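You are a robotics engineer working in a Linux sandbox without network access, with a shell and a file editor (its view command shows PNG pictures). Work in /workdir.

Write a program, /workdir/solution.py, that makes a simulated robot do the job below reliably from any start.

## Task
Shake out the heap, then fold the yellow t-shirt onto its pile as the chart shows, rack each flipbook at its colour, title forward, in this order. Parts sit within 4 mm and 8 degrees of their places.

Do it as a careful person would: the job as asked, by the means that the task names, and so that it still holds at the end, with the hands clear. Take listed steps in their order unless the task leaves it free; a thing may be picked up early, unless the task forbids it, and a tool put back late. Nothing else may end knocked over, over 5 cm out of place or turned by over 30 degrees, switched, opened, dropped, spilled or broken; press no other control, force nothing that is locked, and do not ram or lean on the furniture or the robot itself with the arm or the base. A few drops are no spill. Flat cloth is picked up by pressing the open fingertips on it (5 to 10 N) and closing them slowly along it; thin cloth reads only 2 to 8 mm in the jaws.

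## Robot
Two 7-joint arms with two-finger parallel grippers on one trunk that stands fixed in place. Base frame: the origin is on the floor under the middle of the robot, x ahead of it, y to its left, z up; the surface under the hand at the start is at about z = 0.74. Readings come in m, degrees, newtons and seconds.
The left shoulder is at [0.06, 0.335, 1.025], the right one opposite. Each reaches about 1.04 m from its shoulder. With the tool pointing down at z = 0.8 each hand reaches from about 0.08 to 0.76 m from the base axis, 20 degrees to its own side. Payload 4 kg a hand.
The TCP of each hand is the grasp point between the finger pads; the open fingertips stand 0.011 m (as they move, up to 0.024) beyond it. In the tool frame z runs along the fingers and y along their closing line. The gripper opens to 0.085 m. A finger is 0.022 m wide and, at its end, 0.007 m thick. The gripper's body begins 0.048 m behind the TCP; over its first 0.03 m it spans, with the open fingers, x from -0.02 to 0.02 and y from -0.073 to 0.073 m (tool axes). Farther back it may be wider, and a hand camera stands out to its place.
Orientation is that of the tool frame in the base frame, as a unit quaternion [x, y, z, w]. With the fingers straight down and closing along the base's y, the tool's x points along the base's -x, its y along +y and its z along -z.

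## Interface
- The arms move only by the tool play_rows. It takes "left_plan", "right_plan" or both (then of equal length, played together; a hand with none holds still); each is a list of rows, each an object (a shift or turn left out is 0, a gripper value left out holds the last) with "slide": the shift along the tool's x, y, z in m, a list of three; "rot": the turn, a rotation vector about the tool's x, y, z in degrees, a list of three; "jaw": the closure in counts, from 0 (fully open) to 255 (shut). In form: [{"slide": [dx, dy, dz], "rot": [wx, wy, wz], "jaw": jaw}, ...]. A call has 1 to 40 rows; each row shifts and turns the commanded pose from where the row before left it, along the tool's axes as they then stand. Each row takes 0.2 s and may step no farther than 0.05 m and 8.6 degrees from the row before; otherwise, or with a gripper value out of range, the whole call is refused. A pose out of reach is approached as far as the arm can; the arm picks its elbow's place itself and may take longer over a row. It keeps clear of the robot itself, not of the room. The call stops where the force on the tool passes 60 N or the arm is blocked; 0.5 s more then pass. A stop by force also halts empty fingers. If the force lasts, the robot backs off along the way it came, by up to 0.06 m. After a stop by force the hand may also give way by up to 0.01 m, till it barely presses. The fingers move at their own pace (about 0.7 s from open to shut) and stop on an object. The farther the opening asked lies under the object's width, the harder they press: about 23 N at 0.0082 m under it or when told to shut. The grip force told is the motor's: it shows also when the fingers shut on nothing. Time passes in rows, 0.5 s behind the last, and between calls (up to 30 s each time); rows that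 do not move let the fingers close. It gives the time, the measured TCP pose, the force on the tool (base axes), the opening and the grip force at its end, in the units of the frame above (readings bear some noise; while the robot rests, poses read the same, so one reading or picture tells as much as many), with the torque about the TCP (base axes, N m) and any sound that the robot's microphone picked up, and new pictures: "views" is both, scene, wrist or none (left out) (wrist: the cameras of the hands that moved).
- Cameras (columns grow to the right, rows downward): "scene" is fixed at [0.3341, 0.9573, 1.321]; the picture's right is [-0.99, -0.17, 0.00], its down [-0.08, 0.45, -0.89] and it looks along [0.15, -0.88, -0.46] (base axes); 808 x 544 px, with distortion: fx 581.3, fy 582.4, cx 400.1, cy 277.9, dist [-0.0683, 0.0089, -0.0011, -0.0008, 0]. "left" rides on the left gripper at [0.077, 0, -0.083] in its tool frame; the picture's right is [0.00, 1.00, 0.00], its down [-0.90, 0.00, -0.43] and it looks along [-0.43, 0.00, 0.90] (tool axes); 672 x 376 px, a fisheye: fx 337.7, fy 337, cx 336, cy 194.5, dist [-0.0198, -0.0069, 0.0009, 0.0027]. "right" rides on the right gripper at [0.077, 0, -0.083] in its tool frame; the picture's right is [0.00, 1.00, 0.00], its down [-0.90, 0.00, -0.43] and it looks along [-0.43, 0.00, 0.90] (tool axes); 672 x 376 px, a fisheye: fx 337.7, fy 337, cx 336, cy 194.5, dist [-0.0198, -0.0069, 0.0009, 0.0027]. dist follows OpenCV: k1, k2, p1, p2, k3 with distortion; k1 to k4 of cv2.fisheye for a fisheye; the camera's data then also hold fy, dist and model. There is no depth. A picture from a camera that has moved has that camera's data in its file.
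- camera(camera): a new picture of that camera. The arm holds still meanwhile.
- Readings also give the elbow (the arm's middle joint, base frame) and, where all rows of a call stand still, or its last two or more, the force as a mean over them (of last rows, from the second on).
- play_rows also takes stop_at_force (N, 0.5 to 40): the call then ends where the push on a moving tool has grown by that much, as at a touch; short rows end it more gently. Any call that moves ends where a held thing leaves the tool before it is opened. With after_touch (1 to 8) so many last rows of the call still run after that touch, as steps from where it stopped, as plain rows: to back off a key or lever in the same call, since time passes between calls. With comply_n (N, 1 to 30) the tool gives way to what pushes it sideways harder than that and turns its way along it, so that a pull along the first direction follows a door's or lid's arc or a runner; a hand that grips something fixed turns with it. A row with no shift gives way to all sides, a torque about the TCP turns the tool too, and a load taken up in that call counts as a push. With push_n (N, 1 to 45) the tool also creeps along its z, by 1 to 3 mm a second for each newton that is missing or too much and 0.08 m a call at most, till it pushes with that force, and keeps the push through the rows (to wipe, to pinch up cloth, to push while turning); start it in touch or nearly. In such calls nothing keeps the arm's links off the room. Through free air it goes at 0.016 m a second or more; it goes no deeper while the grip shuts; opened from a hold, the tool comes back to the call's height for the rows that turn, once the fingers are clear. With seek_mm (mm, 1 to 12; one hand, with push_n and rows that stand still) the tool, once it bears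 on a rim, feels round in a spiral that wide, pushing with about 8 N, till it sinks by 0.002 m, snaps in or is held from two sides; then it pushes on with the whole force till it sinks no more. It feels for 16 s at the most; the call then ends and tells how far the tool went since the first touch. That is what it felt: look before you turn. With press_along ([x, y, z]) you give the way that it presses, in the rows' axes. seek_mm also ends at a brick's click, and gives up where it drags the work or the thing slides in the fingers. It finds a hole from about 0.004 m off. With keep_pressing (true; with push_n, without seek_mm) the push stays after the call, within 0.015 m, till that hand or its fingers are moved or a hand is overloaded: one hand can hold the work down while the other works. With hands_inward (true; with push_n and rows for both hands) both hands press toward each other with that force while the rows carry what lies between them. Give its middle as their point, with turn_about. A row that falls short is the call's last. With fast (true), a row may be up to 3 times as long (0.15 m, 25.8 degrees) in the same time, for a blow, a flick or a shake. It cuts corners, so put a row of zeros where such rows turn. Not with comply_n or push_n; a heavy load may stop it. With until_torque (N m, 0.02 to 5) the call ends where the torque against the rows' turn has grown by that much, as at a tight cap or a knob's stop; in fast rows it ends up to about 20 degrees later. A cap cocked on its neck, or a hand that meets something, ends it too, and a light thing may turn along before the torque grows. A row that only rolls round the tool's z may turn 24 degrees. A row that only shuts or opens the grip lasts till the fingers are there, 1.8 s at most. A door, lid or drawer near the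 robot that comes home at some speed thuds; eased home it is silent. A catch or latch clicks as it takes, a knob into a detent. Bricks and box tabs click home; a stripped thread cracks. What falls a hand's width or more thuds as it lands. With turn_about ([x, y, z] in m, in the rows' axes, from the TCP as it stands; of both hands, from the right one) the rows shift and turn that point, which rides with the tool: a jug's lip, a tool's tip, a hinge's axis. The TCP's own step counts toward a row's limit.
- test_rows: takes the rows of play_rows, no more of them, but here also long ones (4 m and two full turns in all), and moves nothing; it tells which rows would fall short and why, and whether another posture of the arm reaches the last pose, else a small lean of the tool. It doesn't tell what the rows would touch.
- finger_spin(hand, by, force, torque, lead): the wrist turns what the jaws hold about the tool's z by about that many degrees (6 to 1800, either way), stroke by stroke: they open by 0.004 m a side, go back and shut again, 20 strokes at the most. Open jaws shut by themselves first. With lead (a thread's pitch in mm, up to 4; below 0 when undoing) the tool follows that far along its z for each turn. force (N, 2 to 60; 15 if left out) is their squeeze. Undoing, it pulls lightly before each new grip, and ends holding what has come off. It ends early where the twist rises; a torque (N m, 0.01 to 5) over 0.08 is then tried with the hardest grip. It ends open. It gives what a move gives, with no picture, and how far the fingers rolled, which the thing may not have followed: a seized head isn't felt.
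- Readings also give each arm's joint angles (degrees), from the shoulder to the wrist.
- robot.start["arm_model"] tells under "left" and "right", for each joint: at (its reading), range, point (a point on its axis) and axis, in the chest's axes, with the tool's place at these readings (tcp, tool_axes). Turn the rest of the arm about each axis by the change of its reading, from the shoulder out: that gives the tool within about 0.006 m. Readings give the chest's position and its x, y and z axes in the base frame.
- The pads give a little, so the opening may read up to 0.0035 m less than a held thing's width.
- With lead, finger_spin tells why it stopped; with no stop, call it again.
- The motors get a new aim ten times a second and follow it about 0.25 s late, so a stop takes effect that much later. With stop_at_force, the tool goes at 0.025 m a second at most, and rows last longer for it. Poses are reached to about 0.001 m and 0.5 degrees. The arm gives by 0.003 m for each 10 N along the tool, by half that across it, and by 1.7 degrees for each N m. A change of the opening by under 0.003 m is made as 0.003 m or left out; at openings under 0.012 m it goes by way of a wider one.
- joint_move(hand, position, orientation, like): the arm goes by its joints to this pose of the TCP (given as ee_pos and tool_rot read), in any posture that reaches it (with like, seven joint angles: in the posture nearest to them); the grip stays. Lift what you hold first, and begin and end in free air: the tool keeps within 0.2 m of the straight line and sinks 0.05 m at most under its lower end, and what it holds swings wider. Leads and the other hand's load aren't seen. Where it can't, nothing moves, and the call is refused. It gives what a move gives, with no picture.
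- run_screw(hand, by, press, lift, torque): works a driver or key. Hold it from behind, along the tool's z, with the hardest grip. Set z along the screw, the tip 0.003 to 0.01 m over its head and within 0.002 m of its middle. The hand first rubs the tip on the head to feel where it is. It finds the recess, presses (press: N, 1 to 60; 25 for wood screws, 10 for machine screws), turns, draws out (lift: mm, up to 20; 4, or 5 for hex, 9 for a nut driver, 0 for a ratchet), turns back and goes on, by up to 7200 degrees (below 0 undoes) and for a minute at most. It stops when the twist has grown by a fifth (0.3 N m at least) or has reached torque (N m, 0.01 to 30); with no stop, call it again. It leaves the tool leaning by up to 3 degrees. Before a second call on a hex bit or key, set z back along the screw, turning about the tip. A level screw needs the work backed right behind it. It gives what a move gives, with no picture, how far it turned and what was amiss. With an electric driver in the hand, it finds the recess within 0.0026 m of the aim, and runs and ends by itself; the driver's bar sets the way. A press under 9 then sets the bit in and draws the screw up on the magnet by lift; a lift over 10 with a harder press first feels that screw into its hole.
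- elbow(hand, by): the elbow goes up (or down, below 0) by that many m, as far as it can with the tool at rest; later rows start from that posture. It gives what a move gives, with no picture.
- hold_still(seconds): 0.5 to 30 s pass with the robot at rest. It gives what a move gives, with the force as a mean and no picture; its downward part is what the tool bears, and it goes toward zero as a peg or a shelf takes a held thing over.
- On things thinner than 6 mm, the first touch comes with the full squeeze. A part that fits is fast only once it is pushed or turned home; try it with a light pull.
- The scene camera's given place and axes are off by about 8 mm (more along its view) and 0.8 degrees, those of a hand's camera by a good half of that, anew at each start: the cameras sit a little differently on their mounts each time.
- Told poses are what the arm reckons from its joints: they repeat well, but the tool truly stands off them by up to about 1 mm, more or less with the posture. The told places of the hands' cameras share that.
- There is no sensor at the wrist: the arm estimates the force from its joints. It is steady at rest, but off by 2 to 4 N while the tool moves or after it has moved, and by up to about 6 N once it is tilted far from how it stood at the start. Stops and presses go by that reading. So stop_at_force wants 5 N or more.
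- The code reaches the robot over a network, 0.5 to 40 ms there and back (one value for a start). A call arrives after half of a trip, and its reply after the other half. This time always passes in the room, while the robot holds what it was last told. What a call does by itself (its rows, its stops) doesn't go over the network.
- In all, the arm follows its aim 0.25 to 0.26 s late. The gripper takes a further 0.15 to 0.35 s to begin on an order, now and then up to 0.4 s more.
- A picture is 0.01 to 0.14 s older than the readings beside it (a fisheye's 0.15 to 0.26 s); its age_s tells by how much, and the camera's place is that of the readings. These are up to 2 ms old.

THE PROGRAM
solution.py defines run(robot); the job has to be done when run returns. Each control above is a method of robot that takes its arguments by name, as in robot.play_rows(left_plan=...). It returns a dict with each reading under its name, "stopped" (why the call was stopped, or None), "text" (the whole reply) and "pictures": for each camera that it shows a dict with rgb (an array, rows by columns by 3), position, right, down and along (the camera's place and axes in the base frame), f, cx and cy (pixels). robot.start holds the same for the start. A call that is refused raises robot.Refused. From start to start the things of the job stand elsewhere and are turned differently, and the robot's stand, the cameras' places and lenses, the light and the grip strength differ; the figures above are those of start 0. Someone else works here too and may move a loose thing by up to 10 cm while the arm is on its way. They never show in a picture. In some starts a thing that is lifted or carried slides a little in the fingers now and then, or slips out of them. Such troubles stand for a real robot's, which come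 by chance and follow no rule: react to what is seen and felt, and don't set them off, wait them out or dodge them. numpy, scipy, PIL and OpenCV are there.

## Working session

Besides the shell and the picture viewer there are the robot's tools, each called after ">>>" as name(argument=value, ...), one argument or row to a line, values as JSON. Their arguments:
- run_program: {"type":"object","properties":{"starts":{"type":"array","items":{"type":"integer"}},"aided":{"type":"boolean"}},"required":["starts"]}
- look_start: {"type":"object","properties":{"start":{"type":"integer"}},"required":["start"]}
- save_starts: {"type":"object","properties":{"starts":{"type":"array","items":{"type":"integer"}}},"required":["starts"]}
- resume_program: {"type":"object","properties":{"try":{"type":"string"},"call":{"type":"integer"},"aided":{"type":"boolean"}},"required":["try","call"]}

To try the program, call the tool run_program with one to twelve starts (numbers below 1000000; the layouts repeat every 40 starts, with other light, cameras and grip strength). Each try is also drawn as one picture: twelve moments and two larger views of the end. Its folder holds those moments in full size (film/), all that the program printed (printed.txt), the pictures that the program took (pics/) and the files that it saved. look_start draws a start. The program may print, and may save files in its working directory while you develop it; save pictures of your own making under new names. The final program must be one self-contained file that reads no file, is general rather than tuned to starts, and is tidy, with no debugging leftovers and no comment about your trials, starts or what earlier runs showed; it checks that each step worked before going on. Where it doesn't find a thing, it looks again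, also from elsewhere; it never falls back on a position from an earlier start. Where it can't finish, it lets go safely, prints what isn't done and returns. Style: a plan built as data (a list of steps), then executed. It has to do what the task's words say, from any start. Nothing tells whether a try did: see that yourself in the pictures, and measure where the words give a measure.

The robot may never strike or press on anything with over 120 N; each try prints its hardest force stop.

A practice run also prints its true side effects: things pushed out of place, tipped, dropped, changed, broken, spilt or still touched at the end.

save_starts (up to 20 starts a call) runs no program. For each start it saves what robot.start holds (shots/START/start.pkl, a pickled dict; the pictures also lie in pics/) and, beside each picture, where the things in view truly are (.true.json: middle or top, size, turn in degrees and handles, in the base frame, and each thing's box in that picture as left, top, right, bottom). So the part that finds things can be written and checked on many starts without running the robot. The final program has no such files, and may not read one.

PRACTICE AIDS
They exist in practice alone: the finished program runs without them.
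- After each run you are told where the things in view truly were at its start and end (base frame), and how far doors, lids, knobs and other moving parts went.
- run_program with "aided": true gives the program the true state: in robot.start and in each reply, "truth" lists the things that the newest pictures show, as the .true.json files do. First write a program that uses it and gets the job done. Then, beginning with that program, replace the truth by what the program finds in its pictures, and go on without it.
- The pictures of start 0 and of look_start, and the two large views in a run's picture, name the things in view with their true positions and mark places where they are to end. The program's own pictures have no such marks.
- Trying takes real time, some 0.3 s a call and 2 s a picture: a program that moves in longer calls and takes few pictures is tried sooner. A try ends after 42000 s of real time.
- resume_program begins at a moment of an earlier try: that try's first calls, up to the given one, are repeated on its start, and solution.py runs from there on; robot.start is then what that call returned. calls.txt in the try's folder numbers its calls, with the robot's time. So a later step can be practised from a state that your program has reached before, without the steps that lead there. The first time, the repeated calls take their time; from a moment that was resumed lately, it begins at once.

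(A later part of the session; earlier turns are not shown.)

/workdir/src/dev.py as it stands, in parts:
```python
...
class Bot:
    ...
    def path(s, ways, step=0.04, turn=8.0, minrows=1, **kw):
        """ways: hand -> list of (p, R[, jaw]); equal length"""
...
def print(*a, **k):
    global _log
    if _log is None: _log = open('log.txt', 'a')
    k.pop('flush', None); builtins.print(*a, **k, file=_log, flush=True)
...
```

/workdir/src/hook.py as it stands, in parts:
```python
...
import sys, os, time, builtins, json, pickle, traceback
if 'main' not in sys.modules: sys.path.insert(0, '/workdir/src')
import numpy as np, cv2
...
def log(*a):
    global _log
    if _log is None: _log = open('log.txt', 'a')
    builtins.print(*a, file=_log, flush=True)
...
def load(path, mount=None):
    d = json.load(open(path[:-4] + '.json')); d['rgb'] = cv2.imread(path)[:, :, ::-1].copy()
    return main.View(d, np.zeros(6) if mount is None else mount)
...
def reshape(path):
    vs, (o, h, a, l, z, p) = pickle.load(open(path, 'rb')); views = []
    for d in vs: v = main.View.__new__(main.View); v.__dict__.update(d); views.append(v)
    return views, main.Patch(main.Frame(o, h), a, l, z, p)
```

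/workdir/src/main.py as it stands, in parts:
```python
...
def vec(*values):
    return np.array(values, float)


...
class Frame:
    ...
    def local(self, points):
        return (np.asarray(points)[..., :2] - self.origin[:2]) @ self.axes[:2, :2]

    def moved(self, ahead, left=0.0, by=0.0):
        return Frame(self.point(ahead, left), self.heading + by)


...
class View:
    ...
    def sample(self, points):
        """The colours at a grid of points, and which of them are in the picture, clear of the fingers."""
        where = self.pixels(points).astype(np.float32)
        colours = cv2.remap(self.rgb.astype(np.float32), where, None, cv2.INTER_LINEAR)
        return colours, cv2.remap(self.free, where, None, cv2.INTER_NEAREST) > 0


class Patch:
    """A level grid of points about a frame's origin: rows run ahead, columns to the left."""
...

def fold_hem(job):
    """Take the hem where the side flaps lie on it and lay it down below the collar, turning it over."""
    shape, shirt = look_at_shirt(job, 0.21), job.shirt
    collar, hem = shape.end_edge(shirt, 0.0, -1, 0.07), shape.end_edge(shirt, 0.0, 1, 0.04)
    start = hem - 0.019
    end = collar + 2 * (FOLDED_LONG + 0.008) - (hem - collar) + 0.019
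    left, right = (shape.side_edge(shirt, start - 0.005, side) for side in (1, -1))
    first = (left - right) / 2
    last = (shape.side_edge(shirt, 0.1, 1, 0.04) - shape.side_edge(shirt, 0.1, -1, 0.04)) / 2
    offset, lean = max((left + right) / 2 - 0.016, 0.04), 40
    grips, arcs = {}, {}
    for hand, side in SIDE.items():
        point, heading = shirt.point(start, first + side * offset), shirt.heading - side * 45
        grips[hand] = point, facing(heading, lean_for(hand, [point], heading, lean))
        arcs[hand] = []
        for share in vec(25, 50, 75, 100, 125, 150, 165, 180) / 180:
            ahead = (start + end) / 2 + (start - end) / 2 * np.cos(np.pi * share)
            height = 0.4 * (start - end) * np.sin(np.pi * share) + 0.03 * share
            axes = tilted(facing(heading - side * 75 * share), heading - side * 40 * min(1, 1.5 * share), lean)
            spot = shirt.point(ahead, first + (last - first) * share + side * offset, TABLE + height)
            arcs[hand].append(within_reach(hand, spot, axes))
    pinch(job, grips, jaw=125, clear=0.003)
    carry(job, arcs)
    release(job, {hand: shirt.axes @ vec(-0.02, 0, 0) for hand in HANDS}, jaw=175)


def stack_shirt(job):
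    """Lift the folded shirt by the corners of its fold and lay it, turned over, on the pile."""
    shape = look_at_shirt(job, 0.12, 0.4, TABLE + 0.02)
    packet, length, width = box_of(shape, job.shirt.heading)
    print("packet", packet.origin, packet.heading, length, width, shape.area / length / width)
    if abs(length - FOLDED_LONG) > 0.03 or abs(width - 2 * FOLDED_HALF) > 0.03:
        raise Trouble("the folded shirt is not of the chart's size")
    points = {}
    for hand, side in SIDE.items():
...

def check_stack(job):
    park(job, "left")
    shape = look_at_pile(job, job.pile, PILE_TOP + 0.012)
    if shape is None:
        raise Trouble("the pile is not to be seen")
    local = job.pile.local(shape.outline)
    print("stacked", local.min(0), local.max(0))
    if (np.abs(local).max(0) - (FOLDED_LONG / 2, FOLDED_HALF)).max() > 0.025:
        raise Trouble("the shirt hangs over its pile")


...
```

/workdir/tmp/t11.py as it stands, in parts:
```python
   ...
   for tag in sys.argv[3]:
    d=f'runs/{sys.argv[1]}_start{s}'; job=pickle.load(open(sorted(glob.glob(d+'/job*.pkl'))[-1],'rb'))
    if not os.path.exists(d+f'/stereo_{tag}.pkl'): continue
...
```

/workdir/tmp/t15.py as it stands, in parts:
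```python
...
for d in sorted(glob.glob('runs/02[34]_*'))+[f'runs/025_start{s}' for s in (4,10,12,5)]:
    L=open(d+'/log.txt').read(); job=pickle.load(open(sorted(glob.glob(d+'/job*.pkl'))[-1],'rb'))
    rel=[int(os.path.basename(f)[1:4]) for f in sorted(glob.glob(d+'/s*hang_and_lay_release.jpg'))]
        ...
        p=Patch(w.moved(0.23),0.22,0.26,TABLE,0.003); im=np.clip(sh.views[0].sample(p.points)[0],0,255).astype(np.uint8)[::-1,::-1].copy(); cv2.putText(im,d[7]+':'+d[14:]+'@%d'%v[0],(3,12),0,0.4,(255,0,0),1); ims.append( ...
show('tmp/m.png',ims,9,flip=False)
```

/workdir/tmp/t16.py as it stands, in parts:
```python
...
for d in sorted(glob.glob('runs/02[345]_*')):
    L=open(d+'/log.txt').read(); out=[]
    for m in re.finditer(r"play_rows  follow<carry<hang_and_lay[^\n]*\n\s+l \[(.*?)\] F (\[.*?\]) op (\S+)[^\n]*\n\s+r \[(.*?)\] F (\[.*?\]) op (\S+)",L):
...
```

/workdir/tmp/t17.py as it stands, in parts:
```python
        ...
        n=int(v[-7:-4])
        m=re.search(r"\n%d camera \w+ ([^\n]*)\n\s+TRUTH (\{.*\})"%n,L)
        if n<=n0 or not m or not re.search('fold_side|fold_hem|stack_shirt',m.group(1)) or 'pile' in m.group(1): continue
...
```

```bash
cd /workdir; cat > tmp/t18.py <<'E'
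"""run starts: stages of each start"""
import sys; sys.path.insert(0,'/workdir/src')
from hook import *
import glob,re
main.print=lambda *a:None
ims=[]; rows=[[],[],[]]
for s in sys.argv[2].split(','):
    d=f'runs/{sys.argv[1]}_start{s}'; job=pickle.load(open(sorted(glob.glob(d+'/job*.pkl'))[-1],'rb')); L=open(d+'/log.txt').read()
    vs={int(v[-7:-4]):v for v in sorted(glob.glob(d+'/v*.pkl'))}
    for r,(who,hl) in enumerate((('fold_hem',0.235),('stack_shirt',0.14),('check_stack',0.15))):
        n=[int(x) for x in re.findall(r"\n(\d+) camera (?:left|right) [^\n]*"+who,L)][-1]
        views,patch=reshape(vs[n]); fr=(job['shirt'].moved(0.21),job['shirt'].moved(0.11),job['pile'])[r]
        p=Patch(fr,hl,0.13,patch.z,0.0015); im=views[0].sample(p.points)[0]
        g=im.mean(2); im=im+1.2*(g-cv2.GaussianBlur(g,(0,0),4))[...,None]
        im=np.clip(im*min(1,215/np.percentile(im[...,0],70)),0,255).astype(np.uint8)[::-1,::-1].copy()
        if r==2: c=np.array(im.shape[1::-1])//2; e=np.array([int(0.0945/0.0015),int(0.1145/0.0015)]); cv2.rectangle(im,tuple((c-e).tolist()),tuple((c+e).tolist()),(0,0,255),1)
        cv2.putText(im,s,(3,14),0,0.5,(255,0,0),1); rows[r].append(im)
    tops=[re.search(r"TRUTH (\{.*\})",L[m.end():]) for m in re.finditer(r"camera scene f<execute",L)]
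    T=[eval(t.group(1)) for t in tops]; c=job['pile'].local(np.array(T[-1]['corners']))
    print(s,'top',[round(1000*(t['top_z']-0.791)) for t in T],'neck',np.round(1000*job['pile'].local(vec(*T[-1]['neck']))),'corners',np.round(1000*c).astype(int).tolist())
cv2.imwrite('tmp/m.png',np.vstack([np.hstack(r) for r in rows])[:,:,::-1])
E
python3 tmp/t18.py 026 51,54,60,65,74,73,71,77,64
```

```text
Traceback (most recent call last):
  File "/workdir/tmp/t18.py", line 19, in <module>
    T=[eval(t.group(1)) for t in tops]; c=job['pile'].local(np.array(T[-1]['corners']))
                                                                     ~^^^^
IndexError: list index out of range
```

View /workdir/tmp/m.png

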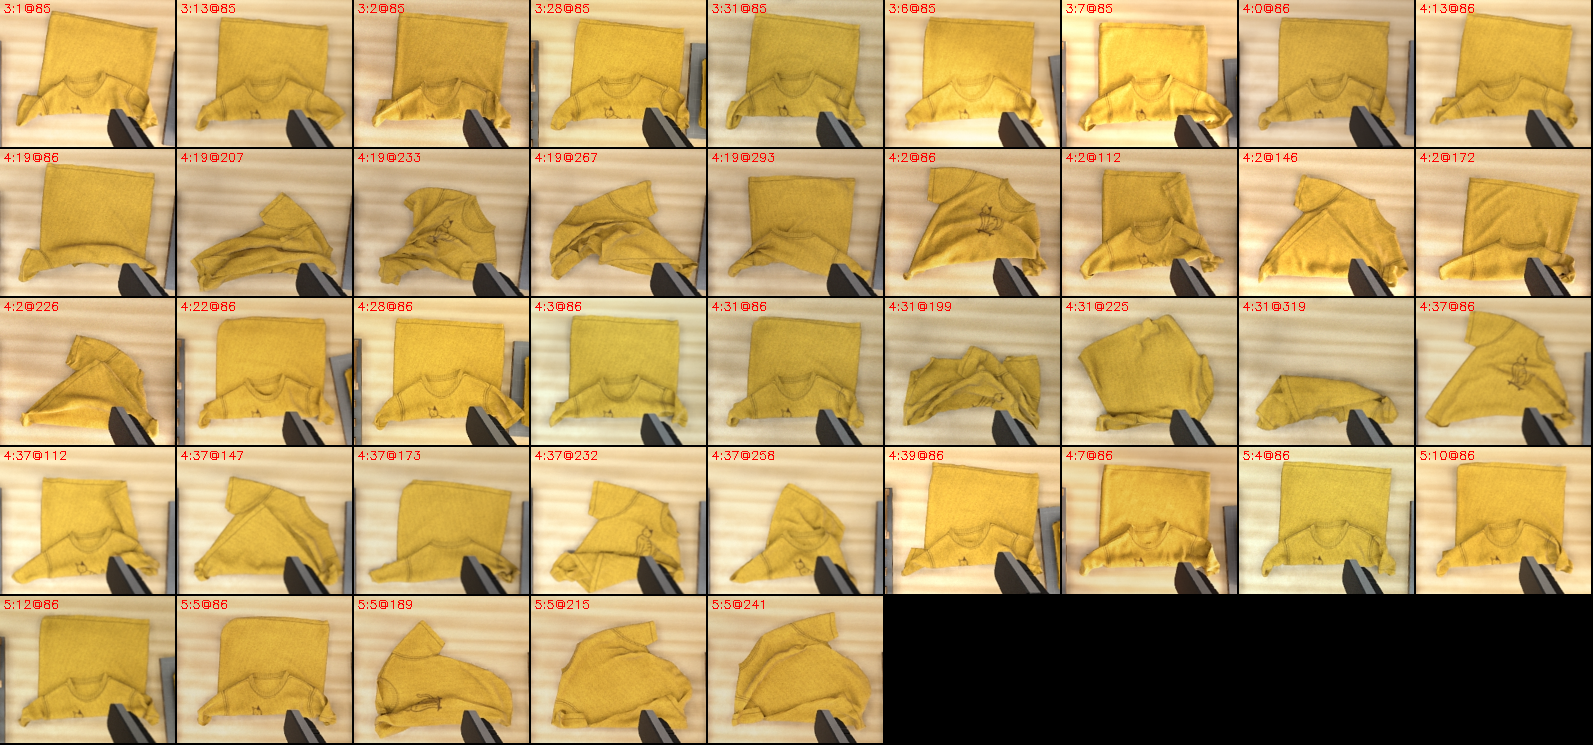

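```bash
cd /workdir; grep -A1 "camera scene" runs/026_start54/log.txt | tail -12 | cut -c1-150; sed -i 's/camera scene f<execute/camera scene execute/' tmp/t18.py; python3 tmp/t18.py 026 51,54,60,65,74,73,71,77,64
```

```text
       TRUTH {'centre': [0.504, -0.346, 0.807], 'corners': [[0.408, -0.273, 0.809], [0.414, -0.418, 0.815], [0.616, -0.445, 0.797], [0.605, -0.253, 0.
174 camera scene execute<run t 325.3 real 1  
       TRUTH {'centre': [0.504, -0.346, 0.807], 'corners': [[0.408, -0.273, 0.809], [0.414, -0.418, 0.815], [0.616, -0.445, 0.797], [0.605, -0.253, 0.
--
178 camera scene execute<run t 342.5 real 2  
       TRUTH {'centre': [0.504, -0.346, 0.805], 'corners': [[0.404, -0.272, 0.801], [0.411, -0.417, 0.813], [0.616, -0.445, 0.796], [0.605, -0.251, 0.
--
181 camera scene execute<run t 349.6 real 2  
       TRUTH {'centre': [0.504, -0.346, 0.805], 'corners': [[0.404, -0.272, 0.801], [0.411, -0.417, 0.813], [0.617, -0.445, 0.796], [0.606, -0.251, 0.
--
184 camera scene execute<run t 356.5 real 2  
       TRUTH {'centre': [0.504, -0.346, 0.804], 'corners': [[0.4, -0.273, 0.807], [0.411, -0.417, 0.814], [0.618, -0.446, 0.796], [0.606, -0.25, 0.791
51 top [45, 37, 36, 35] neck [104. -17.] corners [[-105, 80], [-108, -77], [104, -81], [107, 63]]
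54 top [40, 36, 35, 33] neck [104.  10.] corners [[-123, 69], [-108, -75], [99, -98], [82, 97]]
60 top [39, 36, 34, 34] neck [104. -25.] corners [[-97, 85], [-107, -84], [88, -108], [107, 63]]
65 top [43, 42, 40, 40] neck [112.  -7.] corners [[-108, 82], [-106, -82], [100, -94], [106, 81]]
74 top [42, 39, 35, 33] neck [120.  32.] corners [[-111, 85], [-102, -83], [117, -77], [110, 102]]
73 top [41, 36, 35, 35] neck [102.   7.] corners [[-116, 79], [-109, -86], [98, -80], [96, 97]]
71 top [43, 38, 37, 35] neck [113. -12.] corners [[-108, -77], [102, -95], [117, 65], [-105, 81]]
77 top [35, 33, 33, 32] neck [113.  18.] corners [[-113, 69], [-105, -77], [106, -97], [103, 96]]
64 top [48, 39, 38, 37] neck [112.  -7.] corners [[-107, 78], [-107, -82], [118, -74], [97, 80]]
```

View /workdir/tmp/m.png

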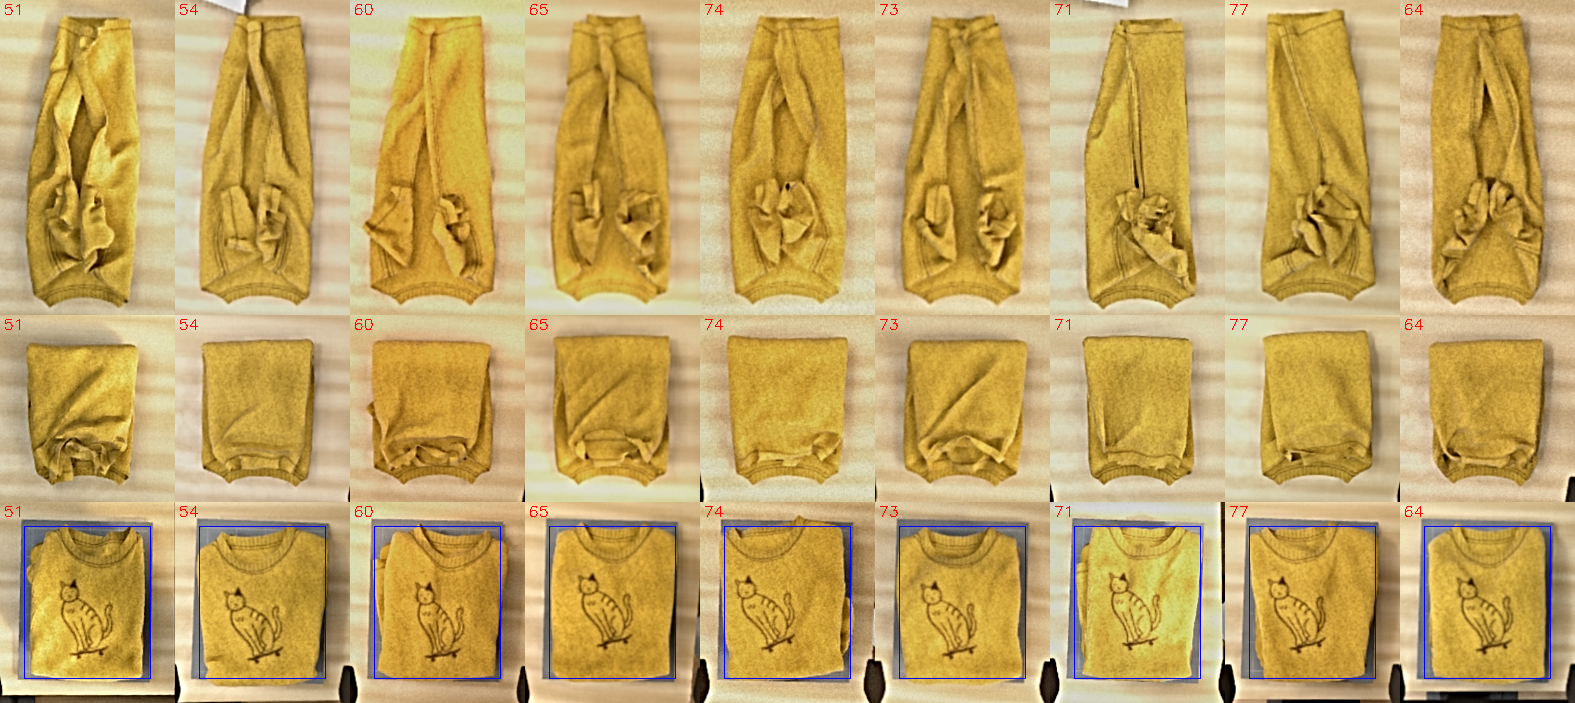

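```bash
cd /workdir; awk '/STEP rack the book of pocket 1/{c++} c>=1' runs/026_start51/log.txt | grep -v TRUTH | head -75 | cut -c1-210; echo ======; awk '/STEP rack the book of pocket 2/{c++} c>=1' runs/026_start61/log.txt | grep -v TRUTH | head -32 | cut -c1-210
```

```text
STEP rack the book of pocket 1 187
188 joint_move  travel<look_down<filled_pockets<rack_book<execute t 368.1 real 5  
       l [0.5064 0.2562 1.0024] F [3.1, -1.4, -0.8] op 0.0851 0.0 q [13, 7, 1, 114, 9, 35, -18]
189 hold_still  settle<look_down<filled_pockets<rack_book<execute t 369.2 real 3  
190 camera left look<look_down<filled_pockets<rack_book<execute t 369.2 real 2  
191 joint_move  travel<look_down<find_standing_book<rack_book<execute t 371.4 real 6  
       l [0.3351 0.2573 1.0019] F [2.9, -1.3, 0.6] op 0.0851 0.0 q [27, -16, 0, 134, 17, 40, -36]
192 hold_still  settle<look_down<find_standing_book<rack_book<execute t 372.5 real 3  
193 camera left look<look_down<find_standing_book<rack_book<execute t 372.5 real 2  
194 joint_move  travel<carry_book<rack_book<execute<run t 374.6 real 4  
       l [0.364  0.2129 0.9405] F [0.6, -0.1, 0.2] op 0.0851 0.0 q [21, 10, 0, 117, 0, 53, -21]
195 play_rows  follow<carry_book<rack_book<execute<run t 375.8 real 3  
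       l [0.3639 0.2129 0.8814] F [1.8, -2.0, -0.3] op 0.0691 0.0 q [21, 17, 0, 122, 0, 41, -21]
196 play_rows  follow<move<carry_book<rack_book<execute t 377.9 real 5  
       l [0.364  0.2135 0.8407] F [2.6, -1.9, -0.1] op 0.0691 0.0 q [20, 22, 0, 126, -1, 33, -19]
197 play_rows  jaws<carry_book<rack_book<execute<run t 379.8 real 5  
       l [0.364  0.2135 0.8411] F [2.9, -2.0, 0.0] op 0.056 29.0 q [20, 22, 0, 126, -1, 33, -19]
198 play_rows  follow<carry_book<rack_book<execute<run t 381.2 real 5 stopped in row 4 (left hand): the held thing left the tool; the commanded pose is now the measured one {'stopped in row 4 (left hand)': 'the
       l [0.3639 0.2137 0.9271] F [0.8, -2.4, -0.8] op 0.0157 2.3 q [20, 11, 0, 118, 0, 50, -20]
Trouble at 'rack the book of pocket 1': stopped in row 4 (left hand): the held thing left the tool; the commanded pose is now the measured one
199 play_rows  jaws<let_go<execute<run t 382.5 real 4  
       l [0.364  0.2137 0.927 ] F [3.2, -1.7, 0.0] op 0.0344 0.1 q [20, 12, 0, 118, 0, 50, -20]
200 play_rows  follow<move<let_go<execute<run t 383.3 real 2  
       l [0.364  0.2136 0.9632] F [1.1, -1.3, -0.7] op 0.0344 0.0 q [20, 8, 0, 114, 0, 57, -20]
201 play_rows  jaws<let_go<execute<run t 384.6 real 3  
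       l [0.364  0.2139 0.9619] F [0.9, -1.1, 0.0] op 0.0851 0.0 q [20, 8, 0, 114, 0, 57, -20]
202 play_rows  jaws<let_go<execute<run t 385.3 real 2  
       r [ 0.3513 -0.4926  1.0323] F [2.7, 0.1, -0.4] op 0.0851 0.1 q [-39, -8, 5, 122, -22, 49, 57]
STEP rack the book of pocket 1 202
203 joint_move  travel<look_down<filled_pockets<rack_book<execute t 387.2 real 4  
       l [0.5052 0.2572 1.0016] F [1.6, -1.1, -0.3] op 0.0851 0.1 q [16, 7, 4, 114, 8, 35, -18]
204 hold_still  settle<look_down<filled_pockets<rack_book<execute t 388.2 real 3  
205 camera left look<look_down<filled_pockets<rack_book<execute t 388.2 real 2  
206 joint_move  travel<look_down<find_standing_book<rack_book<execute t 390.5 real 6  
       l [0.3349 0.2575 1.0017] F [2.8, -1.8, -0.3] op 0.0851 0.1 q [27, -16, 0, 134, 17, 40, -37]
207 hold_still  settle<look_down<find_standing_book<rack_book<execute t 391.6 real 2  
208 camera left look<look_down<find_standing_book<rack_book<execute t 391.6 real 2  
209 joint_move  travel<carry_book<rack_book<execute<run t 393.6 real 6  
       l [0.3451 0.2139 0.9409] F [1.7, -0.7, -0.2] op 0.0851 0.0 q [22, 8, 0, 120, 0, 53, -23]
210 play_rows  follow<carry_book<rack_book<execute<run t 394.7 real 3  
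       l [0.344  0.2159 0.8806] F [1.9, -0.9, -0.5] op 0.0691 0.1 q [21, 15, 0, 126, 0, 40, -22]
211 play_rows  follow<move<carry_book<rack_book<execute t 396.8 real 5  
       l [0.3447 0.2145 0.8412] F [0.9, 0.6, 0.7] op 0.0691 0.1 q [22, 20, 0, 129, 0, 31, -22]
212 play_rows  jaws<carry_book<rack_book<execute<run t 398.5 real 6  
       l [0.3447 0.2144 0.8415] F [0.7, 0.6, 0.5] op 0.056 28.4 q [22, 20, 0, 129, 0, 31, -23]
213 play_rows  follow<carry_book<rack_book<execute<run t 401.8 real 13  
       l [0.4961 0.2944 0.888 ] F [1.5, -0.7, -0.5] op 0.056 28.9 q [8, 27, 4, 102, -3, 50, -1]
214 play_rows  follow<move<seat_book<carry_book<rack_book t 402.6 real 3  
       l [0.4964 0.2947 0.8777] F [1.7, -0.8, -0.9] op 0.056 28.8 q [8, 29, 5, 102, -3, 49, -2]
215 play_rows  follow<move<seat_book<carry_book<rack_book t 404.0 real 6 stopped in row 1 (left hand): the force on the tool changed by as much as was asked; the commanded pose now lies on the row's line, as fa
       l [0.4963 0.2945 0.8693] F [1.4, -0.9, 1.0] op 0.056 28.9 q [8, 29, 5, 103, -3, 48, -2]
short 0.020299999999999985
216 play_rows  follow<move<seat_book<carry_book<rack_book t 405.1 real 6 stopped in row 1 (left hand): the force on the tool changed by as much as was asked; the commanded pose now lies on the row's line, as fa
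       l [0.4966 0.2943 0.8688] F [1.4, -0.2, -1.2] op 0.056 28.4 q [8, 29, 4, 103, -3, 47, -1]
short 0.01980000000000004
217 play_rows  follow<move<seat_book<carry_book<rack_book t 405.9 real 3  
       l [0.4964 0.2946 0.8774] F [1.0, -1.4, -0.8] op 0.056 28.6 q [8, 28, 5, 103, -3, 49, -2]
218 play_rows  follow<move<seat_book<carry_book<rack_book t 406.6 real 3  
       l [0.5001 0.2949 0.8766] F [-0.4, -0.7, -0.3] op 0.056 28.4 q [8, 29, 5, 102, -3, 49, -1]
219 play_rows  follow<move<seat_book<carry_book<rack_book t 408.0 real 6 stopped in row 1 (left hand): the force on the tool changed by as much as was asked; the commanded pose now lies on the row's line, as fa
       l [0.5004 0.2947 0.8692] F [2.9, -2.3, -0.6] op 0.056 28.3 q [8, 30, 4, 102, -3, 48, -1]
short 0.020199999999999996
220 play_rows  follow<move<seat_book<carry_book<rack_book t 409.1 real 5 stopped in row 1 (left hand): the force on the tool changed by as much as was asked; the commanded pose now lies on the row's line, as fa
       l [0.5007 0.2948 0.8688] F [1.5, -1.4, 0.6] op 0.056 28.4 q [8, 30, 4, 102, -3, 48, -1]
short 0.01980000000000004
221 play_rows  follow<move<seat_book<carry_book<rack_book t 409.9 real 3  
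       l [0.5001 0.2948 0.8767] F [2.4, -0.6, -1.4] op 0.056 28.0 q [8, 29, 4, 102, -3, 49, -1]
222 play_rows  follow<move<seat_book<carry_book<rack_book t 410.6 real 2  
       l [0.4917 0.2941 0.8772] F [2.6, -0.5, -0.2] op 0.056 28.3 q [8, 28, 4, 104, -3, 48, -2]
223 play_rows  follow<move<seat_book<carry_book<rack_book t 412.0 real 5 stopped in row 1 (left hand): the force on the tool changed by as much as was asked; the commanded pose now lies on the row's line, as fa
       l [0.4922 0.2945 0.8678] F [2.4, -1.7, 0.7] op 0.056 28.5 q [8, 29, 4, 104, -3, 47, -2]
short 0.01880000000000004
224 play_rows  follow<move<seat_book<carry_book<rack_book t 413.2 real 5 stopped in row 1 (left hand): the force on the tool changed by as much as was asked; the commanded pose now lies on the row's line, as fa
       l [0.4924 0.2946 0.8672] F [2.8, -1.7, 0.1] op 0.056 28.5 q [8, 29, 4, 104, -3, 47, -2]
short 0.018199999999999994
======
STEP rack the book of pocket 2 163
164 joint_move  travel<look_down<filled_pockets<rack_book<execute t 281.3 real 6  
       l [0.4565 0.2078 1.0024] F [0.7, 1.3, -2.5] op 0.0851 0.0 q [25, 3, 1, 118, 17, 37, -36]
165 hold_still  settle<look_down<filled_pockets<rack_book<execute t 282.3 real 3  
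166 camera left look<look_down<filled_pockets<rack_book<execute t 282.3 real 1  
167 joint_move  travel<look_down<find_standing_book<rack_book<execute t 285.1 real 6  
       l [0.2857 0.2089 1.0024] F [-0.7, 1.1, -2.4] op 0.0851 0.0 q [52, -18, 0, 135, 26, 49, -66]
168 hold_still  settle<look_down<find_standing_book<rack_book<execute t 286.2 real 2  
169 camera left look<look_down<find_standing_book<rack_book<execute t 286.2 real 1  
170 joint_move  travel<carry_book<rack_book<execute<run t 289.8 real 9  
       l [0.372  0.2506 0.941 ] F [-0.8, -1.2, -1.4] op 0.0851 0.1 q [16, 10, 2, 118, 0, 53, -14]
171 play_rows  follow<carry_book<rack_book<execute<run t 291.0 real 3  
       l [0.3709 0.2516 0.8808] F [1.6, -0.4, -1.4] op 0.0692 0.1 q [14, 16, 1, 123, -1, 41, -12]
172 play_rows  follow<move<carry_book<rack_book<execute t 293.1 real 5  
       l [0.3725 0.2508 0.8411] F [-0.6, -0.5, 0.3] op 0.0692 0.1 q [15, 21, 2, 126, -1, 32, -13]
173 play_rows  jaws<carry_book<rack_book<execute<run t 294.9 real 6  
       l [0.3726 0.2496 0.8422] F [-0.4, -3.4, 1.7] op 0.0559 21.9 q [15, 21, 2, 126, -1, 32, -13]
174 play_rows  follow<carry_book<rack_book<execute<run t 297.9 real 11  
       l [0.4476 0.1703 0.8885] F [0.3, -1.0, -1.9] op 0.0559 21.6 q [22, 26, 0, 106, 1, 49, -23]
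175 play_rows  follow<move<seat_book<carry_book<rack_book t 298.6 real 3  
       l [0.4467 0.1711 0.8771] F [0.9, -1.3, -1.7] op 0.0559 21.8 q [22, 27, -1, 106, 0, 47, -23]
176 play_rows  follow<move<seat_book<carry_book<rack_book t 300.2 real 6 stopped in row 1 (left hand): the force on the tool changed by as much as was asked; the commanded pose now lies on the row's line, as fa
       l [0.4472 0.1696 0.8652] F [-0.4, -0.6, -1.9] op 0.0559 21.3 q [22, 28, -1, 107, 0, 45, -22]
short 0.016199999999999992
177 play_rows  follow<move<seat_book<carry_book<rack_book t 301.4 real 9 stopped in row 1 (left hand): the force on the tool changed by as much as was asked; the commanded pose now lies on the row's line, as fa
       l [0.4481 0.1696 0.8643] F [-1.0, -0.2, -0.9] op 0.0559 21.4 q [22, 28, -1, 107, 1, 45, -22]
short 0.01529999999999998
178 play_rows  follow<move<seat_book<carry_book<rack_book t 302.1 real 5  
       l [0.4464 0.1706 0.8728] F [-0.6, 0.2, -2.3] op 0.0559 21.4 q [22, 27, -1, 107, 1, 46, -22]
179 play_rows  follow<move<seat_book<carry_book<rack_book t 302.9 real 5  
       l [0.452  0.1706 0.8761] F [-0.5, -0.8, -2.4] op 0.0559 21.3 q [21, 27, -1, 105, 0, 48, -22]
180 play_rows  follow<move<seat_book<carry_book<rack_book t 304.4 real 13 stopped in row 1 (left hand): the force on the tool changed by as much as was asked; the commanded pose now lies on the row's line, as f
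```

```bash
cd /workdir; for s in 48 51 54 60 65 74 73 61 71 77 64 59; do echo == $s $(grep "^left mount" runs/026_start$s/log.txt); grep -E "^short|^STEP rack" runs/026_start$s/log.txt | sed -E 's/STEP rack the book of pocket /|/; s/^(\|[0-9]) [0-9]+/\1:/' | awk '/^short/{printf "%d ", $2*1000+0.5; next} {printf "%s ", $0} END{print ""}'; done;  awk '/STEP rack the book of pocket 1/{c++} c>=1' runs/026_start61/log.txt | grep -v TRUTH | grep -E "^       l|^short|STEP" | head -90 | cut -c1-90
```

```text
== 48 left mount [ 0.0004 0.0032 -0.0004 0.0084 0.0047 0.0005]
|1: 0 |2: 0 |3: 0 |4: 1 |5: 0 |6: 0 
== 51 left mount [-0.0006 0.0031 -0.0124 0.0064 0.0032 0.0036]
|1: |1: 20 20 20 20 19 18 19 19 15 15 19 17 13 0 |2: 0 |3: 1 |4: 0 |5: 0 |6: 1 |1: |1: |1: |2: |3: |4: |5: |6: 
== 54 left mount [-0. 0.0003 -0.0027 0.0051 0.001 0.0081]
|1: 14 0 |2: 0 |3: 5 |4: 1 |5: 1 |6: 3 
== 60 left mount [ 0.001 0.0009 -0.0064 -0.0027 -0.0023 0.0095]
|1: 0 |2: 0 |3: 0 |4: 1 |5: 0 |6: 1 
== 65 left mount [-0.0001 0.0026 0.0005 -0.0046 0.0057 -0.0005]
|1: 0 |2: 0 |3: 0 |4: 0 |5: 0 |6: 0 
== 74 left mount [-0.0006 0.0055 -0.004 -0.0051 -0.0051 -0.0078]
|1: |1: 1 |2: 0 |3: 1 |4: 0 |5: 0 |6: 0 
== 73 left mount [-0.002 0.0002 0.008 -0.0025 0.0032 0.0063]
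|1: 0 |2: 0 |3: 1 |4: 0 |5: 0 |6: 0 
== 61 left mount [ 0.001 0.0045 -0.0058 0.0088 -0.001 -0.0018]
|1: 1 |2: 16 15 15 14 0 |3: 1 |4: 0 |5: 19 4 |6: 0 |1: |2: |2: |2: |2: |3: |4: |5: |6: 
== 71 left mount [-0.0016 0.0038 -0.008 0.0021 -0.002 -0.0006]
|1: 0 |2: 1 |3: 0 |4: 0 |5: 14 0 |6: 0 
== 77 left mount [ 0.0003 -0.0012 -0.008 0.0014 0.0031 -0.0072] left mount [ 0.0007 0.0068 -0.0091 0.0254 0.0009 -0.0515]
|1: 0 |2: 16 0 |3: 0 |4: 1 |5: 16 16 17 17 17 17 17 16 14 1 |6: 16 16 17 16 1 
== 64 left mount [ 0.0079 -0.0052 -0.0042 0.0111 -0.0002 -0.0137]
|1: 4 |2: 0 |3: 0 |4: 0 |5: 0 |6: |6: 1 
== 59 left mount [ 0.0053 -0.0013 -0.0041 -0.0006 0.0063 -0.0033]
|1: 0 |2: 1 |3: 13 0 |4: 0 |5: 0 |6: 0 
STEP rack the book of pocket 1 148
       l [0.4574 0.2068 1.0021] F [2.3, 0.7, -1.8] op 0.0851 0.1 q [27, 3, 3, 118, 18, 37,
       l [0.2857 0.2074 1.0018] F [1.1, 1.0, -1.3] op 0.0851 0.1 q [52, -17, 0, 135, 26, 4
       l [0.3163 0.1655 0.9408] F [0.3, 0.2, -2.8] op 0.0851 0.0 q [32, 8, 0, 120, 0, 52, 
       l [0.316  0.1648 0.8808] F [0.1, -1.5, -1.6] op 0.0692 0.0 q [32, 14, -1, 126, 0, 4
       l [0.3155 0.1652 0.8412] F [-0.2, 0.0, -0.8] op 0.0692 0.0 q [32, 20, -1, 129, 0, 3
       l [0.3157 0.1646 0.8419] F [1.7, -2.9, -1.5] op 0.0559 21.3 q [32, 20, -1, 129, 0, 
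       l [0.4467 0.2457 0.8892] F [0.5, 0.4, -0.4] op 0.0559 22.1 q [16, 23, 6, 110, -3, 4
       l [0.447  0.246  0.8769] F [0.2, 0.8, -2.0] op 0.0559 21.9 q [16, 24, 5, 110, -3, 4
       l [0.4475 0.2447 0.8499] F [-0.1, -3.2, 6.8] op 0.0559 22.0 q [16, 27, 5, 113, -4, 
short 0.0009000000000000119
       l [0.4472 0.2447 0.8499] F [1.2, -0.8, -0.4] op 0.0651 0.1 q [16, 27, 5, 113, -4, 4
       l [0.4478 0.2449 0.9273] F [0.6, -0.9, -1.7] op 0.0851 0.1 q [16, 20, 5, 106, -3, 5
STEP rack the book of pocket 2 163
       l [0.4565 0.2078 1.0024] F [0.7, 1.3, -2.5] op 0.0851 0.0 q [25, 3, 1, 118, 17, 37,
       l [0.2857 0.2089 1.0024] F [-0.7, 1.1, -2.4] op 0.0851 0.0 q [52, -18, 0, 135, 26, 
       l [0.372  0.2506 0.941 ] F [-0.8, -1.2, -1.4] op 0.0851 0.1 q [16, 10, 2, 118, 0, 5
       l [0.3709 0.2516 0.8808] F [1.6, -0.4, -1.4] op 0.0692 0.1 q [14, 16, 1, 123, -1, 4
       l [0.3725 0.2508 0.8411] F [-0.6, -0.5, 0.3] op 0.0692 0.1 q [15, 21, 2, 126, -1, 3
       l [0.3726 0.2496 0.8422] F [-0.4, -3.4, 1.7] op 0.0559 21.9 q [15, 21, 2, 126, -1, 
       l [0.4476 0.1703 0.8885] F [0.3, -1.0, -1.9] op 0.0559 21.6 q [22, 26, 0, 106, 1, 4
       l [0.4467 0.1711 0.8771] F [0.9, -1.3, -1.7] op 0.0559 21.8 q [22, 27, -1, 106, 0, 
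       l [0.4472 0.1696 0.8652] F [-0.4, -0.6, -1.9] op 0.0559 21.3 q [22, 28, -1, 107, 0,
short 0.016199999999999992
       l [0.4481 0.1696 0.8643] F [-1.0, -0.2, -0.9] op 0.0559 21.4 q [22, 28, -1, 107, 1,
short 0.01529999999999998
       l [0.4464 0.1706 0.8728] F [-0.6, 0.2, -2.3] op 0.0559 21.4 q [22, 27, -1, 107, 1, 
       l [0.452  0.1706 0.8761] F [-0.5, -0.8, -2.4] op 0.0559 21.3 q [21, 27, -1, 105, 0,
       l [0.4513 0.1693 0.8638] F [-1.1, -0.3, -0.4] op 0.0559 21.4 q [22, 28, 0, 106, 0, 
short 0.014800000000000035
       l [0.4525 0.1693 0.8629] F [-0.5, -1.5, -0.4] op 0.0559 21.6 q [22, 28, 0, 107, 0, 
short 0.013900000000000023
       l [0.4504 0.1697 0.8708] F [-0.2, -1.6, -2.3] op 0.0559 22.0 q [22, 28, 0, 106, 0, 
       l [0.4434 0.1707 0.877 ] F [-0.6, 0.1, -1.5] op 0.0559 21.1 q [22, 26, -1, 107, 0, 
       l [0.4429 0.1701 0.8475] F [-0.9, 0.4, -0.9] op 0.0559 20.6 q [22, 30, -1, 109, 0, 
short -0.0014999999999999458
       l [0.4428 0.1701 0.8476] F [0.4, 0.0, -1.0] op 0.0651 0.0 q [22, 29, 0, 109, 0, 42,
       l [0.4435 0.1704 0.927 ] F [-1.2, -1.1, -1.3] op 0.0851 0.0 q [22, 22, -1, 103, 0, 
STEP rack the book of pocket 3 186
       l [0.4563 0.2087 1.0025] F [-0.4, 1.5, -2.1] op 0.0851 0.1 q [27, 3, 3, 118, 17, 36
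       l [0.2867 0.2091 1.0015] F [1.0, 2.3, -1.8] op 0.0851 0.1 q [52, -18, 0, 135, 26, 4
       l [0.2599 0.1655 0.9408] F [1.1, -1.0, -0.7] op 0.0851 0.1 q [43, 2, 4, 127, 0, 52,
       l [0.2593 0.1651 0.8808] F [-0.9, 0.7, -1.3] op 0.0692 0.1 q [42, 9, 3, 134, -1, 37
       l [0.2595 0.1656 0.8412] F [0.8, -0.5, -1.1] op 0.0692 0.1 q [41, 16, 3, 137, -2, 2
       l [0.2595 0.1653 0.8415] F [0.8, -0.6, -1.3] op 0.0559 21.9 q [41, 15, 3, 137, -2, 
       l [0.4916 0.2473 0.9081] F [-0.5, -1.7, -0.6] op 0.0559 21.9 q [19, 26, 12, 100, -6
       l [0.4908 0.2449 0.8969] F [0.0, -0.7, -1.9] op 0.0559 21.2 q [19, 27, 12, 101, -7,
       l [0.4916 0.2454 0.8695] F [-1.3, -4.2, 4.6] op 0.0559 21.6 q [18, 30, 11, 103, -7,
short 0.000500000000000056
       l [0.4916 0.2455 0.8696] F [-0.3, -0.2, 0.3] op 0.0651 0.0 q [18, 30, 11, 103, -7, 
       l [0.4911 0.2467 0.9472] F [-0.5, -0.4, 0.0] op 0.0851 0.2 q [19, 23, 12, 97, -5, 6
STEP rack the book of pocket 4 201
       l [0.4564 0.2079 1.0022] F [0.4, 2.1, -1.6] op 0.0851 0.1 q [27, 3, 3, 118, 17, 37,
       l [0.2861 0.209  1.0016] F [0.1, 0.6, 0.3] op 0.0851 0.0 q [52, -18, 0, 135, 26, 49
       l [0.3721 0.1651 0.9408] F [0.9, -0.4, -0.9] op 0.0851 0.0 q [28, 13, 0, 112, 0, 54
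       l [0.372  0.1661 0.8806] F [0.2, 0.2, 1.0] op 0.0692 0.0 q [27, 20, 0, 118, 0, 43, 
       l [0.3723 0.1652 0.8412] F [1.4, 0.5, -1.4] op 0.0692 0.0 q [28, 24, 0, 121, 0, 35,
       l [0.3723 0.1652 0.8412] F [1.5, 0.3, -1.2] op 0.0559 21.9 q [28, 24, 0, 121, 0, 35
       l [0.4911 0.1699 0.9094] F [-0.1, -1.0, -1.5] op 0.0559 21.9 q [22, 28, 2, 96, -1, 
       l [0.4913 0.1702 0.8962] F [-1.1, -2.2, -2.6] op 0.0559 21.8 q [21, 29, 2, 97, -1, 
       l [0.4915 0.1694 0.8693] F [1.3, -0.5, 4.0] op 0.0559 22.2 q [21, 32, 2, 99, -1, 49
short 0.00029999999999996696
       l [0.4913 0.1693 0.8693] F [-0.2, -0.2, 0.0] op 0.0651 0.2 q [21, 32, 2, 99, -1, 49
       l [0.4912 0.1703 0.9469] F [-0.3, -0.4, -1.0] op 0.0851 0.1 q [21, 26, 2, 93, -1, 6
STEP rack the book of pocket 5 216
       l [0.4565 0.2083 1.0024] F [1.2, 1.3, -1.3] op 0.0851 0.0 q [27, 3, 2, 118, 17, 36,
       l [0.2858 0.209  1.002 ] F [0.2, 1.5, -1.7] op 0.0851 0.1 q [52, -18, 0, 135, 26, 4
       l [0.2589 0.251  0.9411] F [0.4, 0.2, 0.0] op 0.0851 0.1 q [25, -5, 3, 133, 0, 52, 
       l [0.2586 0.2516 0.881 ] F [-0.1, 0.0, -1.8] op 0.0692 0.1 q [24, 4, 3, 140, -1, 36
       l [0.259  0.2502 0.8408] F [0.3, -0.7, -0.3] op 0.0692 0.1 q [24, 12, 3, 144, -2, 2
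       l [0.2593 0.2499 0.8412] F [0.5, -3.0, -0.3] op 0.0559 22.1 q [24, 11, 3, 144, -2, 
       l [0.5361 0.2455 0.928 ] F [1.3, -1.0, -1.5] op 0.0559 21.5 q [15, 30, 7, 89, -4, 6
       l [0.5346 0.2463 0.9162] F [-0.1, -1.2, -1.3] op 0.0559 21.0 q [14, 30, 7, 91, -4, 
       l [0.5353 0.2451 0.9078] F [0.3, 0.2, -1.0] op 0.0559 21.8 q [15, 31, 7, 92, -4, 58
short 0.01880000000000004
       l [0.5354 0.2443 0.8934] F [-2.5, -3.3, 9.2] op 0.0559 21.5 q [14, 32, 7, 93, -4, 5
short 0.0043999999999999595
       l [0.5353 0.2444 0.8935] F [0.1, 0.1, -1.0] op 0.0651 0.1 q [14, 32, 7, 93, -4, 56,
       l [0.5354 0.2465 0.9672] F [-1.3, -0.3, -1.1] op 0.0851 0.0 q [14, 27, 7, 86, -4, 6
STEP rack the book of pocket 6 232
       l [0.4558 0.2083 1.0023] F [0.2, 1.5, -1.9] op 0.0851 0.1 q [25, 3, 1, 118, 17, 37,
       l [0.2864 0.2086 1.0016] F [0.9, 1.0, -1.3] op 0.0851 0.0 q [52, -18, 0, 135, 26, 4
       l [0.3155 0.2508 0.9409] F [1.6, -0.1, -0.4] op 0.0851 0.1 q [23, 2, 6, 126, 0, 52,
       l [0.315  0.2512 0.8809] F [0.2, 0.4, -0.8] op 0.0692 0.1 q [17, 10, 0, 132, 0, 38,
       l [0.3154 0.2514 0.8411] F [-0.4, -0.7, -0.7] op 0.0692 0.1 q [16, 17, 0, 135, 0, 2
       l [0.3156 0.2509 0.8415] F [-1.3, -3.7, -1.2] op 0.057 21.5 q [17, 16, 0, 136, 0, 2
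       l [0.5355 0.1693 0.9291] F [0.3, -0.3, -2.2] op 0.057 21.6 q [19, 32, 0, 85, 0, 63,
       l [0.5342 0.1706 0.917 ] F [-1.0, 0.0, -2.6] op 0.057 21.2 q [18, 32, 0, 87, 0, 61,
       l [0.5354 0.1696 0.8893] F [-0.9, -1.1, 1.8] op 0.0562 21.3 q [18, 35, 0, 88, 0, 57
short 0.00029999999999996696
```

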